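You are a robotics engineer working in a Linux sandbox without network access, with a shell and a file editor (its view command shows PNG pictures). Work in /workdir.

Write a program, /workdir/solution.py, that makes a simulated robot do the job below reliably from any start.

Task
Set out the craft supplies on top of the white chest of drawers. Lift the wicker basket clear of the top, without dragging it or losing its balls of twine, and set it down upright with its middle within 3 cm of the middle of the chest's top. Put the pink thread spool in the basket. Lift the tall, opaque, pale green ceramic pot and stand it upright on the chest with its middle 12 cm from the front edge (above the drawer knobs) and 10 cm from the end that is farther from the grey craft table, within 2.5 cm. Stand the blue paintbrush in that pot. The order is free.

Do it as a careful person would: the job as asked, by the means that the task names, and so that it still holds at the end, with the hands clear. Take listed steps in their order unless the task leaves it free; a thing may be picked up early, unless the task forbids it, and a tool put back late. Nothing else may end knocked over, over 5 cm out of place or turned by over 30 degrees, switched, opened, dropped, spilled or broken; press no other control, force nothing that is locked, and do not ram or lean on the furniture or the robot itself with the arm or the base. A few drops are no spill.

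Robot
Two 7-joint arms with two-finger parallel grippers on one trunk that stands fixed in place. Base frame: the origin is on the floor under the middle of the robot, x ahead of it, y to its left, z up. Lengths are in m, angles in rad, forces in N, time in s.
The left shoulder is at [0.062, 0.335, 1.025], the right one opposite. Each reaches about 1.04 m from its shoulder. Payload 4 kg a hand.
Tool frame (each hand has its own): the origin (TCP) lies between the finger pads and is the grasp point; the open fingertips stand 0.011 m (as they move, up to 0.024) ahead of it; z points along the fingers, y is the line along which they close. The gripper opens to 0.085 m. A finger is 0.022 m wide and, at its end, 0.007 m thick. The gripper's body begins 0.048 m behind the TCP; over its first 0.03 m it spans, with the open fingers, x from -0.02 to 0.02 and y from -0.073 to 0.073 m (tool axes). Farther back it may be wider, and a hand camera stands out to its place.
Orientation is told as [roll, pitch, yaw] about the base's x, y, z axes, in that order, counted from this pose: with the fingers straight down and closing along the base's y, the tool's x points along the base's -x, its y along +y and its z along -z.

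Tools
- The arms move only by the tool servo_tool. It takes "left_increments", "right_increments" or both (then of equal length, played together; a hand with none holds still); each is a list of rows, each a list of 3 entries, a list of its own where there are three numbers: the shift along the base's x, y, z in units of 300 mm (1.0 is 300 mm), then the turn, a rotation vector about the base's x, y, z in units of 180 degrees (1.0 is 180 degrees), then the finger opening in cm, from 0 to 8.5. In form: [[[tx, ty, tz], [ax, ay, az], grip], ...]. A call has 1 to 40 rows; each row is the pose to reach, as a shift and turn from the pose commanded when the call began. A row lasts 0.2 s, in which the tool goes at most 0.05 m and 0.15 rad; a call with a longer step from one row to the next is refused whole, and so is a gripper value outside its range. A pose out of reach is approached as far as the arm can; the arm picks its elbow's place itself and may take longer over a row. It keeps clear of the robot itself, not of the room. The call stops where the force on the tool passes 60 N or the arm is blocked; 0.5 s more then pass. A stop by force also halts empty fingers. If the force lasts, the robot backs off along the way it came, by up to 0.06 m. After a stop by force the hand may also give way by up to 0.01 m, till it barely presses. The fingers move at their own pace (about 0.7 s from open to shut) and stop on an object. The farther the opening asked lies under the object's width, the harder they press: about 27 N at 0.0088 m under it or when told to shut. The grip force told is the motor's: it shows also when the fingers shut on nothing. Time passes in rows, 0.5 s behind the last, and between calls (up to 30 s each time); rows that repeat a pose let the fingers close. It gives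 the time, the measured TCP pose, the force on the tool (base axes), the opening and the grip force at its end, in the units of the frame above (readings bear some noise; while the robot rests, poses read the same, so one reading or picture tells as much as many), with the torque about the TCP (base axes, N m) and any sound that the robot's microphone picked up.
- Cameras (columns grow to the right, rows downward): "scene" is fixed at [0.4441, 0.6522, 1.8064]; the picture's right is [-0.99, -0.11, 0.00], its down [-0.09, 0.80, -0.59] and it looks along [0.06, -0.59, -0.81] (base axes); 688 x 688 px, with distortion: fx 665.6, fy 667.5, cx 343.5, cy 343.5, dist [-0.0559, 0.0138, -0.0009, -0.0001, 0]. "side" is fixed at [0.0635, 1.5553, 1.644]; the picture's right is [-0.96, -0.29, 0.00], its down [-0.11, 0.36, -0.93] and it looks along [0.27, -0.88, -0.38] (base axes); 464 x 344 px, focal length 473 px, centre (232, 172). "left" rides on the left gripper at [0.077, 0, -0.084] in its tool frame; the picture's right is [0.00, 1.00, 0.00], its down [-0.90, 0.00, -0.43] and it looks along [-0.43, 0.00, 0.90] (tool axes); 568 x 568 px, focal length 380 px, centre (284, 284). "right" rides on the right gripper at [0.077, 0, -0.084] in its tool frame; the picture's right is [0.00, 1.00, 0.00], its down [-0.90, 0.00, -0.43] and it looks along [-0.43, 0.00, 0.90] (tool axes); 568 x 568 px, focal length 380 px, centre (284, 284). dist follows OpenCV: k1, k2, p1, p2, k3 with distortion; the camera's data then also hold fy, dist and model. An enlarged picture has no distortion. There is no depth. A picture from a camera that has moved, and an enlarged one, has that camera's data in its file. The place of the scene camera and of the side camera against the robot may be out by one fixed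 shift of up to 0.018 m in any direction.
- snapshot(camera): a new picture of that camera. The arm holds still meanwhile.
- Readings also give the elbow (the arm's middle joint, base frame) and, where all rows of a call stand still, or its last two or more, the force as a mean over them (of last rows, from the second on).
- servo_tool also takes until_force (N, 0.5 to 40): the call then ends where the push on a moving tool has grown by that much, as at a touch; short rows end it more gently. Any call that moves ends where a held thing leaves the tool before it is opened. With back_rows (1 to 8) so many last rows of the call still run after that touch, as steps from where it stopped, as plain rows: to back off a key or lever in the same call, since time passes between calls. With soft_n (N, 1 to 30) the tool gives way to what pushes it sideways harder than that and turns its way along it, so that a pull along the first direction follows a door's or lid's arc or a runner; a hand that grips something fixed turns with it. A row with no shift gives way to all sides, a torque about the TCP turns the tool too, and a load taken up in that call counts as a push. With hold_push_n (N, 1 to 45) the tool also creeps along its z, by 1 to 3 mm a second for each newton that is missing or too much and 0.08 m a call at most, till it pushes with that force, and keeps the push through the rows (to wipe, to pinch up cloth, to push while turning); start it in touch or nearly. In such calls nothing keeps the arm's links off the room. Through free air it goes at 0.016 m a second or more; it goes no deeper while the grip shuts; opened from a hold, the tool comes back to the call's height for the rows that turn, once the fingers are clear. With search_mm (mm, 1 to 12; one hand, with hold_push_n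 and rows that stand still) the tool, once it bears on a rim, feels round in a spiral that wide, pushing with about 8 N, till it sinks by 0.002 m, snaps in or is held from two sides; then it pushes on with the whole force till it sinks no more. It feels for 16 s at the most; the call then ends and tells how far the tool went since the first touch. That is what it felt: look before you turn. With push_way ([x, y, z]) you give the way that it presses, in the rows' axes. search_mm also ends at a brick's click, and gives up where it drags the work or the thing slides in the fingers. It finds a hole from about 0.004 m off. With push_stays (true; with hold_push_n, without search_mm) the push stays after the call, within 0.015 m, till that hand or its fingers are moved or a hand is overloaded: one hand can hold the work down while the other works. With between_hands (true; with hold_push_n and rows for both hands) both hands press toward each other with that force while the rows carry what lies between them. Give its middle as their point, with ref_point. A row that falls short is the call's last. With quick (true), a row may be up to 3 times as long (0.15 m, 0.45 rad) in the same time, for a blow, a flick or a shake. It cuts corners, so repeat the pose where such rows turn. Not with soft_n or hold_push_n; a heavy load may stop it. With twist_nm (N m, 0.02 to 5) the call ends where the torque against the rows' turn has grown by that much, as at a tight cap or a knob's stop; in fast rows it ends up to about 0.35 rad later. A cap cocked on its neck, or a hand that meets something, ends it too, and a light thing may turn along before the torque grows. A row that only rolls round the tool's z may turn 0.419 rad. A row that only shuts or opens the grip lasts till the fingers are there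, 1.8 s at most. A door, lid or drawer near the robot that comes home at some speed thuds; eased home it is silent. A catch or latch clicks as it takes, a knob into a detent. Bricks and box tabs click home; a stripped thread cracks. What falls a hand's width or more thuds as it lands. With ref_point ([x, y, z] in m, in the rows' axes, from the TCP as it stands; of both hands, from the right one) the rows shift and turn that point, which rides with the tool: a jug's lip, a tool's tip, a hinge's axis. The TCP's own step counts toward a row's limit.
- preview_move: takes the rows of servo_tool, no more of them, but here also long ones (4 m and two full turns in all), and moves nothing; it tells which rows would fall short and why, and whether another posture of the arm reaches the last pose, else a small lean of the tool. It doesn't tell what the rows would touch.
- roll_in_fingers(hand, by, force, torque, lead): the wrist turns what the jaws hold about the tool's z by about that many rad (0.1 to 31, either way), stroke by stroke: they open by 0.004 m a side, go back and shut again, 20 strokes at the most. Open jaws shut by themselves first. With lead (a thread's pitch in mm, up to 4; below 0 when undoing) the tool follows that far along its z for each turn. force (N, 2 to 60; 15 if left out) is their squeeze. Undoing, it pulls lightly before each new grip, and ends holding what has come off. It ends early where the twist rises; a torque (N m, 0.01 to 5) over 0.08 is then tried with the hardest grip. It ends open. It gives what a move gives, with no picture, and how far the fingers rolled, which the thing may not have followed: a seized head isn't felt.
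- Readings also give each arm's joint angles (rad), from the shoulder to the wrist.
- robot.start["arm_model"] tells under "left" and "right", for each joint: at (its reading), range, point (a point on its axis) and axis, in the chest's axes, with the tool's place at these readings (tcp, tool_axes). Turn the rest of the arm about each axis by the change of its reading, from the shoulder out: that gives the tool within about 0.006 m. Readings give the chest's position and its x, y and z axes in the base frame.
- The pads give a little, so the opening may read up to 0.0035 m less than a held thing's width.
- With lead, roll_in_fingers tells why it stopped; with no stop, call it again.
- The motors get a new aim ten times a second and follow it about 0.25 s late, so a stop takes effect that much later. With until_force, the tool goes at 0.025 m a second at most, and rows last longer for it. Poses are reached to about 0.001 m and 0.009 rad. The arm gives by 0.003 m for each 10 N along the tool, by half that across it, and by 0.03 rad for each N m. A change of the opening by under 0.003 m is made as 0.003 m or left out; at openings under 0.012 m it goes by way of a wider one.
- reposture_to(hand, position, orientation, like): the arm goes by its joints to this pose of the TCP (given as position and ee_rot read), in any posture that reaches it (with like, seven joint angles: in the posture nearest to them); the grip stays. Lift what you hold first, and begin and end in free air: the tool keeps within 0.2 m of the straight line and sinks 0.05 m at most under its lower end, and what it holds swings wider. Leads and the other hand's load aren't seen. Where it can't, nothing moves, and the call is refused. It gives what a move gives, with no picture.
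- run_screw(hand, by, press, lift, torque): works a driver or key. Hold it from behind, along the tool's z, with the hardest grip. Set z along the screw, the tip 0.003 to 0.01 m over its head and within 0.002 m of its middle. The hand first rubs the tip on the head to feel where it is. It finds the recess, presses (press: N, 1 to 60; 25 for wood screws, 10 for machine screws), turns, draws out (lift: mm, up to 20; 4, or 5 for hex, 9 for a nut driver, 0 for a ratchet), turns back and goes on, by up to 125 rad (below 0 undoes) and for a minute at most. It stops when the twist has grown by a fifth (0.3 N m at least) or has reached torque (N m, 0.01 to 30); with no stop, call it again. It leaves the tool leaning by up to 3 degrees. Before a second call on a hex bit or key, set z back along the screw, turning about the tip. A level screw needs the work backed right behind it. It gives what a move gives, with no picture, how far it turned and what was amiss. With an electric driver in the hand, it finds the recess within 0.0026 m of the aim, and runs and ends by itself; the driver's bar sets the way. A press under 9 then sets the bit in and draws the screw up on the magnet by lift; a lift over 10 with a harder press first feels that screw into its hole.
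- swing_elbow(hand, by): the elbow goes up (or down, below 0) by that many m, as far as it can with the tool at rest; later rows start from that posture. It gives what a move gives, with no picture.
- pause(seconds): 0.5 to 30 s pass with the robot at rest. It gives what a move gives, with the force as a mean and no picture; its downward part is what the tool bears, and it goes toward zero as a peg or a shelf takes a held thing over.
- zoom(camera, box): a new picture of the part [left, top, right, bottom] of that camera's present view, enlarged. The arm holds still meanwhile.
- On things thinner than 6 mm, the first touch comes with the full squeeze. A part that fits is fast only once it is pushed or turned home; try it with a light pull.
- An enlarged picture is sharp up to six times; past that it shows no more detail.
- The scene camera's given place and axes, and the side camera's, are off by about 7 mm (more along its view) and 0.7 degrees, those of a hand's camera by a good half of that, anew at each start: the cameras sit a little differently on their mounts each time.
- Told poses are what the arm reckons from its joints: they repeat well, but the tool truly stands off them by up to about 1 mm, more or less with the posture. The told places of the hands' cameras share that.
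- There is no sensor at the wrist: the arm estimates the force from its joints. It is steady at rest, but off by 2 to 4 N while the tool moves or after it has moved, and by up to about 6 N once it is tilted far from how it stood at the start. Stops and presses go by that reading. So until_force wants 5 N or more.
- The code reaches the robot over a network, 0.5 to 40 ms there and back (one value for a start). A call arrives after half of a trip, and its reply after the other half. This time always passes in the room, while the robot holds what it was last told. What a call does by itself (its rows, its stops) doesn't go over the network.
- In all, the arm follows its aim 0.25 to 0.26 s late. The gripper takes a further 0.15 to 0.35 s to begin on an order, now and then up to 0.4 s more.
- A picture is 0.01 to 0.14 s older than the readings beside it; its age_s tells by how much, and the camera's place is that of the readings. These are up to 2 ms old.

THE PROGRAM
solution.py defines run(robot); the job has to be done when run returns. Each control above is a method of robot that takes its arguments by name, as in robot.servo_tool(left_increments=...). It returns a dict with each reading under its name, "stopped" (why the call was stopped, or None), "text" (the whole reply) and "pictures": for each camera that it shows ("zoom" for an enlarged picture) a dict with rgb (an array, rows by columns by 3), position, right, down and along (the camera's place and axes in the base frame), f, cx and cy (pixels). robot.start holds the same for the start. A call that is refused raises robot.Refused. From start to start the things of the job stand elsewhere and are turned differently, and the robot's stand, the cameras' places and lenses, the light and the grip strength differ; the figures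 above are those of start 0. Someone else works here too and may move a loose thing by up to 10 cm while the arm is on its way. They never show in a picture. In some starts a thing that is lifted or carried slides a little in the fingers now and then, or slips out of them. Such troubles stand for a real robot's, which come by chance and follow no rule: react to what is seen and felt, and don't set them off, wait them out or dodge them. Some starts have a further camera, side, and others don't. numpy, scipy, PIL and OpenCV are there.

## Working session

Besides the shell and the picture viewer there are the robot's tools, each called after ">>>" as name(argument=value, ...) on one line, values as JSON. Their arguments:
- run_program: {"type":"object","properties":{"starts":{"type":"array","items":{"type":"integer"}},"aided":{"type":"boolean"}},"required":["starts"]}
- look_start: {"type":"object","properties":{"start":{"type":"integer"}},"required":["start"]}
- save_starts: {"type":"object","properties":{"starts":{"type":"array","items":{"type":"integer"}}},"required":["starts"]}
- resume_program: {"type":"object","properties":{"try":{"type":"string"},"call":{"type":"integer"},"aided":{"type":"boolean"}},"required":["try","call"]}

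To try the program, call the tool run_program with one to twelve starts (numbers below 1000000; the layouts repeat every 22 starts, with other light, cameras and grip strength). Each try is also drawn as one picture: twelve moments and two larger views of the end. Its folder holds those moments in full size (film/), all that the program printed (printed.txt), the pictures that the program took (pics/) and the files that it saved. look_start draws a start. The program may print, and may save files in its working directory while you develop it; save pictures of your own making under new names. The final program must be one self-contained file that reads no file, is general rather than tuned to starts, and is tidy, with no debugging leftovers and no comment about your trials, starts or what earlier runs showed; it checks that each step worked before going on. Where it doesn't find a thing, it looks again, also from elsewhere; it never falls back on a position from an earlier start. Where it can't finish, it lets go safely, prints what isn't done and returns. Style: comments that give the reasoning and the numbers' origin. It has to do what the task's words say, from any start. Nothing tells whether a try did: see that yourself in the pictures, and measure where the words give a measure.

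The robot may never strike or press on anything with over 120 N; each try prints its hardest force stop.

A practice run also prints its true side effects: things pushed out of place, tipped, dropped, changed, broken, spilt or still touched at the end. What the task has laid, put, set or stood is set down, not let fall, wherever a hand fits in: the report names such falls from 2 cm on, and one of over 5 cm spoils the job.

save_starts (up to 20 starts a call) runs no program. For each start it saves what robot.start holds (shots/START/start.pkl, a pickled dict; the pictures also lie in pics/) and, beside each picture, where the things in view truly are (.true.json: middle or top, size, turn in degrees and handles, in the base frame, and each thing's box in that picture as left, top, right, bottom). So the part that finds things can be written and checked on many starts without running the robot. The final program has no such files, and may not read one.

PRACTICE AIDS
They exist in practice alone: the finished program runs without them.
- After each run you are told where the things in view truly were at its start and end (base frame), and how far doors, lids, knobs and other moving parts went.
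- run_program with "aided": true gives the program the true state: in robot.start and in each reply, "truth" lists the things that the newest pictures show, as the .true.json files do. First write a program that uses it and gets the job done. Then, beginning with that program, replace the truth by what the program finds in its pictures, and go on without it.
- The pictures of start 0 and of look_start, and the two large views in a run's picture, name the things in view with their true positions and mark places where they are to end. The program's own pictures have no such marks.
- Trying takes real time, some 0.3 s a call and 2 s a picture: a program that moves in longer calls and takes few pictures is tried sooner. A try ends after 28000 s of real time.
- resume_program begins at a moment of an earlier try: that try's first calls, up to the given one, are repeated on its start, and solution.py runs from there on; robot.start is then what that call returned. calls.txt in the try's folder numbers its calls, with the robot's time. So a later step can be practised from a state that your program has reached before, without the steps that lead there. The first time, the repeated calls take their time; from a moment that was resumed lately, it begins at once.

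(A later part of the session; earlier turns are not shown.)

```bash
cd /workdir; for s in 1 3 11; do echo == $s; grep -v "look confirm" runs/010_start$s/log.txt | cut -c1-250; done
```

```text
== 1
[15.5] look survey [('basket', [0.84, 0.265, 0.925], -90.0, 0), ('spool', [0.571, 0.131, 0.881], -180.0, 0), ('pot', [0.613, 0.299, 0.915], 92.0, 0), ('brush', [0.599, -0.295, 0.865], -89.0, 0)]
[15.5] grasp spool left [  0. -34.   0.]
[29.9] approach left spool 0.0004953693161810124
[31.7] grip spool [(0.0278, array([0.5655, 0.1311, 0.8982]))]
[32.8] berth spool [0.1402 0.3774 0.0467] [ 16.6852 -29.9952  29.8408] [ 22.4013 -39.9271  29.8891] 20 0.008533286450856574
[37.5] look above basket [('basket', [0.84, 0.265, 0.925], -90.0, 0), ('spool', [0.908, 0.381, 1.031], -150.0, 11), ('pot', [0.613, 0.299, 0.915], 92.0, 0), ('brush', [0.599, -0.295, 0.865], -89.0, 0)]
[37.5] berth spool [0.1402 0.3774 0.0467] [ 16.6852 -29.9952  29.8408] [ 22.4013 -39.9271  29.8891] 3 0.008533286450856574
[45.7] set down early by -0.0009998353735930759 [([0.9, -0.7, 0.9], 0.0278)]
[58.6] look survey [('basket', [0.84, 0.265, 0.925], -90.0, 0), ('spool', [0.904, 0.38, 0.889], -150.0, 0), ('pot', [0.613, 0.299, 0.915], 92.0, 0), ('brush', [0.599, -0.295, 0.865], -89.0, 0)]
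[58.6] grasp brush right [ 14.9977   0.2618 -89.    ]
[70.4] approach left brush 0.0036354134370841173
[72.9] grip brush [(0.0092, array([ 0.5995, -0.3225,  0.886 ]))]
[74.3] berth brush [-0.1135 -0.1058  0.026 ] [ -8.9446 -12.0407 150.3923] [ -8.9446 -12.0407 150.3923] 47 0.02
[85.2] look above top [('basket', [0.84, 0.265, 0.925], -90.0, 0), ('spool', [0.904, 0.38, 0.889], -150.0, 0), ('pot', [0.613, 0.299, 0.915], 92.0, 0), ('brush', [0.67, -0.121, 0.895], 150.0, 1)]
[85.2] held brush [ 0.0002 -0.     -0.    ] 150.0 1 [-0.8637  0.504  -0.0002]
[85.2] berth brush [-0.1135 -0.1058  0.026 ] [ -8.9446 -12.0407 150.3923] [ -8.9446 -12.0407 150.3923] 3 0.02
[89.1] set down early by 0.00010843377813737724 [([-0.6, -0.3, -0.3], 0.0092)]
[103.1] look survey [('basket', [0.84, 0.265, 0.925], -90.0, 0), ('spool', [0.904, 0.38, 0.889], -150.0, 0), ('pot', [0.613, 0.299, 0.915], 92.0, 0), ('brush', [0.67, -0.12, 0.865], 151.0, 0)]
[103.1] grasp pot left [  0. -40.   0.]
[112.6] approach left pot 0.0004123105625618149
[114.3] grip pot [(0.074, array([0.6126, 0.2993, 0.9497]))]
[115.7] berth pot [-0.1051 -0.2995  0.0897] [-28.3471 -28.616  -44.4591] [-28.3471 -28.616  -44.4591] 23 0.02
[121.0] look above top [('basket', [0.84, 0.265, 0.925], -90.0, 0), ('spool', [0.904, 0.38, 0.889], -150.0, 0), ('pot', [0.655, -0.3, 0.944], 47.0, 0), ('brush', [0.67, -0.12, 0.865], 151.0, 0)]
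[121.0] held pot [ 0.0001 -0.0001  0.0005] 47.0 0 [0.0027 0.0027 1.    ]
[121.0] berth pot [-0.1051 -0.2995  0.0897] [-28.3471 -28.616  -44.4591] [-28.3471 -28.616  -44.4591] 3 0.02
[124.6] set down early by -0.00029272578148376374 [([-0.8, 1.0, -1.1], 0.074)]
[134.8] look survey [('basket', [0.84, 0.265, 0.925], -90.0, 0), ('spool', [0.904, 0.38, 0.889], -150.0, 0), ('pot', [0.655, -0.3, 0.915], 47.0, 0), ('brush', [0.67, -0.12, 0.865], 151.0, 0)]
[134.8] grasp brush right [ -7.2721 -13.1193 151.    ]
[146.8] approach left brush 0.003606900373218109
[149.3] grip brush [(0.0092, array([ 0.6472, -0.1066,  0.8854]))]
[150.6] SETBACK the right hand has no hold on the brush stopped in row 4 (right hand): the held thing left the tool; the commanded pose is now the measured one [-0.014 -0.229 -0.04   1.157 -0.112  1.569  0.136] [ 0.342  0.777 -0.248  1.19   0.445  1.
[167.0] look survey [('basket', [0.84, 0.265, 0.925], -90.0, 0), ('spool', [0.904, 0.38, 0.889], -150.0, 0), ('pot', [0.655, -0.3, 0.915], 47.0, 0), ('brush', [0.67, -0.118, 0.865], 151.0, 18)]
[167.0] grasp brush right [ -7.2721 -13.1193 151.    ]
[178.9] approach left brush 0.0035277953581796004
[181.2] grip brush [(0.0092, array([ 0.6462, -0.105 ,  0.8855]))]
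[182.5] berth brush [-0.098  -0.3051  0.147 ] [ 17.3673 -57.8876  12.2901] [ 17.3673 -57.8876  12.2901] 40 0.016947654303199052
[196.1] look above pot [('basket', [0.84, 0.265, 0.925], -90.0, 0), ('spool', [0.904, 0.38, 0.889], -150.0, 0), ('pot', [0.655, -0.3, 0.915], 47.0, 0), ('brush', [0.685, -0.3, 1.107], 0.0, 79)]
[196.1] held brush [0.001  0.0002 0.0021] 0.0 79 [0.2595 0.0014 0.9657]
[196.1] berth brush [-0.098  -0.3051  0.147 ] [ 17.3673 -57.8876  12.2901] [ 17.3673 -57.8876  12.2901] 3 0.016947654303199052
[203.9] set down early by -0.0038038902209645235 [([-0.1, -1.0, 2.1], 0.0092)]
[219.6] look survey [('basket', [0.84, 0.265, 0.925], -90.0, 0), ('spool', [0.904, 0.38, 0.889], -150.0, 0), ('pot', [0.655, -0.3, 0.915], 47.0, 0), ('brush', [0.678, -0.302, 0.963], 0.0, 66)]
[219.6] basket 45.0 0.02
[235.3] approach left basket 0.0009848857801796034
[238.2] approach left basket 0.0008124038404635118
[240.2] grip basket [(0.0081, array([0.8596, 0.4403, 0.9785])), (0.0081, array([0.8199, 0.0899, 0.9773]))]
[241.7] look lifted [('basket', [0.84, 0.266, 0.964], -90.0, 0), ('spool', [0.904, 0.38, 0.929], -150.0, 0), ('pot', [0.655, -0.3, 0.915], 47.0, 0), ('brush', [0.678, -0.302, 0.963], 0.0, 66)]
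[249.7] set down early by 0.015803057385834565 [([-1.0, 2.0, 0.9], 0.0081), ([-2.1, -3.5, -3.9], 0.0081)]
[267.5] look survey [('basket', [0.76, -0.004, 0.925], -90.0, 0), ('spool', [0.825, 0.11, 0.889], -150.0, 0), ('pot', [0.655, -0.3, 0.915], 47.0, 0), ('brush', [0.678, -0.302, 0.963], 0.0, 66)]
== 3
[15.4] look survey [('basket', [0.79, 0.234, 0.925], -90.0, 0), ('spool', [0.561, 0.235, 0.881], 63.0, 0), ('pot', [0.551, 0.345, 0.915], -173.0, 0), ('brush', [0.561, -0.146, 0.865], -31.0, 0)]
[15.4] grasp spool left [  6.2117 -23.1822  15.    ]
[22.4] MOVED confirm spool spool [0.561 0.235 0.881] [0.516 0.159 0.881] 64.0 0
[22.4] SETBACK the spool has been moved None [-0.024  0.363 -0.499  1.904  0.698  0.696 -1.176] [ 0.396 -0.243  0.178  1.166  0.047  1.56   0.012]
[33.4] look survey [('basket', [0.79, 0.234, 0.925], -90.0, 0), ('spool', [0.516, 0.159, 0.881], 64.0, 0), ('pot', [0.551, 0.345, 0.915], -173.0, 0), ('brush', [0.561, -0.146, 0.865], -31.0, 0)]
[33.4] grasp spool left [  0. -24.   0.]
[43.3] approach left spool 0.0006609722844556472
[45.1] grip spool [(0.0274, array([0.5122, 0.1593, 0.8987]))]
[46.2] berth spool [0.1271 0.3465 0.0472] [ 17.0589 -16.892   45.0244] [ 25.163  -24.9936  45.0131] 19 0.013099441955945817
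[49.2] SETBACK the left hand has no hold on the spool stopped in row 12 (left hand): the held thing left the tool; the commanded pose is now the measured one [-0.003  0.543 -0.503  1.306  0.691  1.107 -1.025] [ 0.394 -0.243  0.178  1.166  0.047  1.56
[61.9] look survey [('basket', [0.79, 0.234, 0.925], -90.0, 0), ('spool', [0.644, 0.308, 0.874], -125.0, 90), ('pot', [0.551, 0.345, 0.915], -173.0, 0), ('brush', [0.561, -0.146, 0.865], -31.0, 0)]
[61.9] NOWAY no way to move the spool
[61.9] grasp pot left [  0. -40.   0.]
[73.4] approach left pot 0.0006164414002968748
[75.2] grip pot [(0.0734, array([0.5515, 0.3451, 0.9502]))]
[76.5] berth pot [-0.1046 -0.3003  0.0902] [-28.5959 -28.1245 -45.9523] [-28.5959 -28.1245 -45.9523] 24 0.02
[81.9] look above top [('basket', [0.79, 0.234, 0.925], -90.0, 0), ('spool', [0.644, 0.308, 0.874], -125.0, 90), ('pot', [0.605, -0.3, 0.945], 142.0, 0), ('brush', [0.561, -0.146, 0.865], -31.0, 0)]
[81.9] held pot [0.0005 0.0001 0.0002] 142.0 0 [0.0014 0.0041 1.    ]
[81.9] berth pot [-0.1046 -0.3003  0.0902] [-28.5959 -28.1245 -45.9523] [-28.5959 -28.1245 -45.9523] 3 0.02
[85.4] set down early by 0.0003382867278495152 [([0.4, 0.9, -1.4], 0.0727)]
[95.7] look survey [('basket', [0.79, 0.234, 0.925], -90.0, 0), ('spool', [0.644, 0.308, 0.874], -125.0, 90), ('pot', [0.604, -0.298, 0.915], 139.0, 0), ('brush', [0.561, -0.146, 0.865], -31.0, 0)]
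[95.7] NOWAY no way to move the spool
[95.7] grasp brush right [  0.  -0. -31.]
[108.7] approach left brush 0.004575115538582748
[111.2] grip brush [(0.0094, array([ 0.5882, -0.1625,  0.8849]))]
[112.5] berth brush [-0.0978 -0.3002  0.1515] [-45.1254 -59.8957 -35.1619] [-45.1254 -59.8957 -35.1619] 22 0.02
[122.4] look above pot [('basket', [0.79, 0.234, 0.925], -90.0, 0), ('spool', [0.644, 0.308, 0.874], -125.0, 90), ('pot', [0.604, -0.298, 0.915], 139.0, 0), ('brush', [0.629, -0.313, 1.106], -29.0, 75)]
[122.4] held brush [-0.0005 -0.0004  0.0008] -29.0 75 [ 0.2244 -0.1289  0.9659]
[122.4] berth brush [-0.0978 -0.3002  0.1515] [-45.1254 -59.8957 -35.1619] [-45.1254 -59.8957 -35.1619] 3 0.02
[130.1] set down early by -0.003828213854520375 [([2.4, 1.9, 1.9], 0.0094)]
[148.3] look survey [('basket', [0.79, 0.234, 0.925], -90.0, 0), ('spool', [0.644, 0.308, 0.874], -125.0, 90), ('pot', [0.604, -0.298, 0.915], 139.0, 0), ('brush', [0.623, -0.31, 0.964], -29.0, 60)]
[148.3] NOWAY no way to move the spool
[148.3] NOWAY the spool is in the basket's way
[148.3] NOWAY no way to move the spool
== 11
[15.4] look survey [('basket', [0.79, 0.265, 0.925], -90.0, 0), ('spool', [0.497, 0.234, 0.881], -176.0, 0), ('pot', [0.585, 0.336, 0.915], 133.0, 0), ('brush', [0.575, -0.128, 0.865], -46.0, 0)]
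[15.4] grasp spool left [  0. -24.   0.]
[22.5] MOVED confirm spool spool [0.497 0.234 0.881] [0.549 0.157 0.881] -177.0 0
[22.5] SETBACK the spool has been moved None [ 0.072  0.171 -0.29   2.133  0.421  0.483 -0.686] [ 0.379 -0.237  0.178  1.161  0.031  1.567  0.023]
[32.0] look survey [('basket', [0.79, 0.265, 0.925], -90.0, 0), ('spool', [0.552, 0.152, 0.881], -177.0, 0), ('pot', [0.585, 0.336, 0.915], 133.0, 0), ('brush', [0.575, -0.128, 0.865], -46.0, 0)]
[32.0] grasp spool left [  0. -24.   0.]
[42.1] approach left spool 0.0010822627485865238
[44.0] grip spool [(0.0273, array([0.5474, 0.1527, 0.8991]))]
[45.1] berth spool [0.1312 0.3773 0.0476] [ 16.9755 -16.9755  45.    ] [ 25.0783 -25.0783  45.    ] 19 0.01354783106073099
[49.8] look above basket [('basket', [0.79, 0.265, 0.925], -90.0, 0), ('spool', [0.847, 0.384, 1.03], -132.0, 12), ('pot', [0.585, 0.336, 0.915], 133.0, 0), ('brush', [0.575, -0.128, 0.865], -46.0, 0)]
[49.8] berth spool [0.1312 0.3773 0.0476] [ 16.9755 -16.9755  45.    ] [ 25.0783 -25.0783  45.    ] 3 0.01354783106073099
[58.2] set down early by -0.011642927943740564 [([-0.8, -2.0, 0.9], 0.0)]
[58.2] SETBACK the left hand has no hold on the spool None [ 0.037  1.134 -0.098  0.52   0.424  1.23  -0.944] [ 0.379 -0.237  0.178  1.161  0.031  1.567  0.023]
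[72.3] look survey [('basket', [0.79, 0.265, 0.925], -90.0, 0), ('spool', [0.815, 0.355, 0.882], -47.0, 90), ('pot', [0.585, 0.336, 0.915], 133.0, 0), ('brush', [0.575, -0.128, 0.865], -46.0, 0)]
[72.3] grasp pot left [  0. -40.   0.]
[84.7] approach left pot 0.0005000000000000004
[86.3] grip pot [(0.0731, array([0.585 , 0.3357, 0.9502]))]
[87.6] berth pot [-0.1052 -0.3002  0.0902] [-28.441 -28.441 -45.   ] [-28.441 -28.441 -45.   ] 24 0.02
[93.0] look above top [('basket', [0.79, 0.265, 0.925], -90.0, 0), ('spool', [0.815, 0.355, 0.882], -47.0, 90), ('pot', [0.605, -0.3, 0.938], 84.0, 3), ('brush', [0.575, -0.128, 0.865], -46.0, 0)]
[93.0] SLID pot [ 0.001   0.0002 -0.0064] 84.0 3 [0.0031 0.0045 1.    ]
[93.0] berth pot [-0.1052 -0.3002  0.0902] [-28.441 -28.441 -45.   ] [-28.441 -28.441 -45.   ] 3 0.02
[96.5] set down early by 0.005324684790797996 [([0.0, -1.7, -2.9], 0.0719)]
[106.9] look survey [('basket', [0.79, 0.265, 0.925], -90.0, 0), ('spool', [0.815, 0.355, 0.882], -47.0, 90), ('pot', [0.606, -0.299, 0.915], 84.0, 0), ('brush', [0.575, -0.128, 0.865], -46.0, 0)]
[106.9] grasp brush right [  0.  -0. -46.]
[120.1] approach left brush 0.004024411604709584
[122.8] grip brush [(0.0093, array([ 0.5975, -0.1513,  0.8847]))]
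[124.1] berth brush [-0.1006 -0.3068  0.152 ] [-62.7996 -40.8286 -57.5677] [-62.7996 -40.8286 -57.5677] 23 0.02
[134.2] look above pot [('basket', [0.79, 0.265, 0.925], -90.0, 0), ('spool', [0.815, 0.355, 0.882], -47.0, 90), ('pot', [0.606, -0.299, 0.915], 84.0, 0), ('brush', [0.621, -0.324, 1.105], -59.0, 75)]
[134.2] held brush [ 0.0004  0.0004 -0.0004] -59.0 75 [ 0.1274 -0.221   0.9669]
[134.2] berth brush [-0.1006 -0.3068  0.152 ] [-62.7996 -40.8286 -57.5677] [-62.7996 -40.8286 -57.5677] 3 0.02
[141.8] set down early by -0.002597570183844145 [([-3.0, -3.8, 3.6], 0.0093)]
[160.4] look survey [('basket', [0.79, 0.265, 0.925], -90.0, 0), ('spool', [0.815, 0.355, 0.882], -47.0, 90), ('pot', [0.606, -0.299, 0.915], 84.0, 0), ('brush', [0.616, -0.32, 0.964], -61.0, 60)]
[160.4] basket 40.0 0.0
[175.7] approach left basket 0.0004123105625617206
[178.5] approach left basket 0.00028284271247466634
[180.5] grip basket [(0.0081, array([0.7901, 0.4388, 0.978 ])), (0.0081, array([0.7903, 0.0906, 0.978 ]))]
[182.0] look lifted [('basket', [0.79, 0.265, 0.966], -90.0, 0), ('spool', [0.816, 0.355, 0.923], -33.0, 90), ('pot', [0.606, -0.299, 0.915], 84.0, 0), ('brush', [0.616, -0.32, 0.964], -61.0, 60)]
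[189.3] set down early by 0.0018296782319764775 [([-0.4, 0.3, -2.0], 0.0081), ([-2.3, -5.2, -1.7], 0.0081)]
[205.6] look survey [('basket', [0.71, 0.001, 0.925], -90.0, 0), ('spool', [0.735, 0.091, 0.882], -47.0, 90), ('pot', [0.606, -0.299, 0.915], 84.0, 0), ('brush', [0.616, -0.32, 0.964], -61.0, 60)]
```

```bash
cd /workdir; tail -32 runs/010_start1/calls.txt | cut -c1-230 | head -14; grep -h "set down early" runs/010_start*/log.txt | grep "), (" | cut -c1-150; grep -h "SLID\|MOVED" runs/010_start*/log.txt | cut -c1-150
```

```text
97 211.9 s reposture_to
98 214.9 s servo_tool
99 219.6 s reposture_to
100 219.6 s snapshot
101 219.7 s snapshot
102 224.5 s servo_tool
103 229.8 s servo_tool
104 229.8 s snapshot
105 229.9 s snapshot
106 232.4 s servo_tool
107 232.5 s snapshot
108 232.5 s snapshot
109 235.3 s servo_tool
110 238.2 s servo_tool
[249.7] set down early by 0.015803057385834565 [([-1.0, 2.0, 0.9], 0.0081), ([-2.1, -3.5, -3.9], 0.0081)]
[174.2] set down early by 0.0032170956493018012 [([1.6, 2.9, 1.3], 0.008), ([-0.6, -3.2, -1.7], 0.008)]
[189.3] set down early by 0.0018296782319764775 [([-0.4, 0.3, -2.0], 0.0081), ([-2.3, -5.2, -1.7], 0.0081)]
[188.0] set down early by 0.013239849444875877 [([-2.4, 0.4, 0.7], 0.0079), ([-0.8, -4.5, -3.2], 0.0079)]
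[173.4] set down early by 0.013984995670578964 [([-1.8, 2.4, 1.2], 0.0079), ([-0.7, -2.9, -3.1], 0.0079)]
[174.1] set down early by 0.0032236657871880445 [([2.0, 1.1, -0.2], 0.0081), ([-1.8, -2.4, -0.9], 0.0081)]
[197.4] set down early by 0.0033042477763527926 [([-3.4, 3.8, 2.8], 0.0081), ([-0.9, -2.2, -3.7], 0.0081)]
[228.5] set down early by 0.0029482440440340933 [([0.3, 1.0, -0.3], 0.0079), ([-1.8, -0.8, 1.1], 0.0079)]
[176.0] set down early by 0.0037006369297553666 [([-0.5, 0.9, 1.6], 0.0079), ([1.1, -2.0, -0.7], 0.0079)]
[163.0] set down early by 0.003708596372687216 [([0.2, 1.8, -1.7], 0.0079), ([-1.5, -1.0, -4.4], 0.0079)]
[187.6] set down early by 0.003426276284314342 [([2.2, 3.0, 1.1], 0.0081), ([2.0, -1.2, -0.7], 0.0081)]
[22.5] MOVED confirm spool spool [0.497 0.234 0.881] [0.549 0.157 0.881] -177.0 0
[93.0] SLID pot [ 0.001   0.0002 -0.0064] 84.0 3 [0.0031 0.0045 1.    ]
[59.3] MOVED confirm pot pot [0.614 0.346 0.915] [0.546 0.318 0.915] 89.0 0
[22.4] MOVED confirm spool spool [0.561 0.235 0.881] [0.516 0.159 0.881] 64.0 0
[72.8] SLID pot [ 0.001  -0.0007 -0.0096] -173.0 4 [-0.0014  0.0014  1.    ]
[100.8] MOVED confirm brush brush [ 0.526 -0.091  0.865] [ 0.583 -0.129  0.864] 50.0 72
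[25.1] MOVED confirm spool spool [0.557 0.206 0.881] [0.564 0.139 0.881] 69.0 0
```

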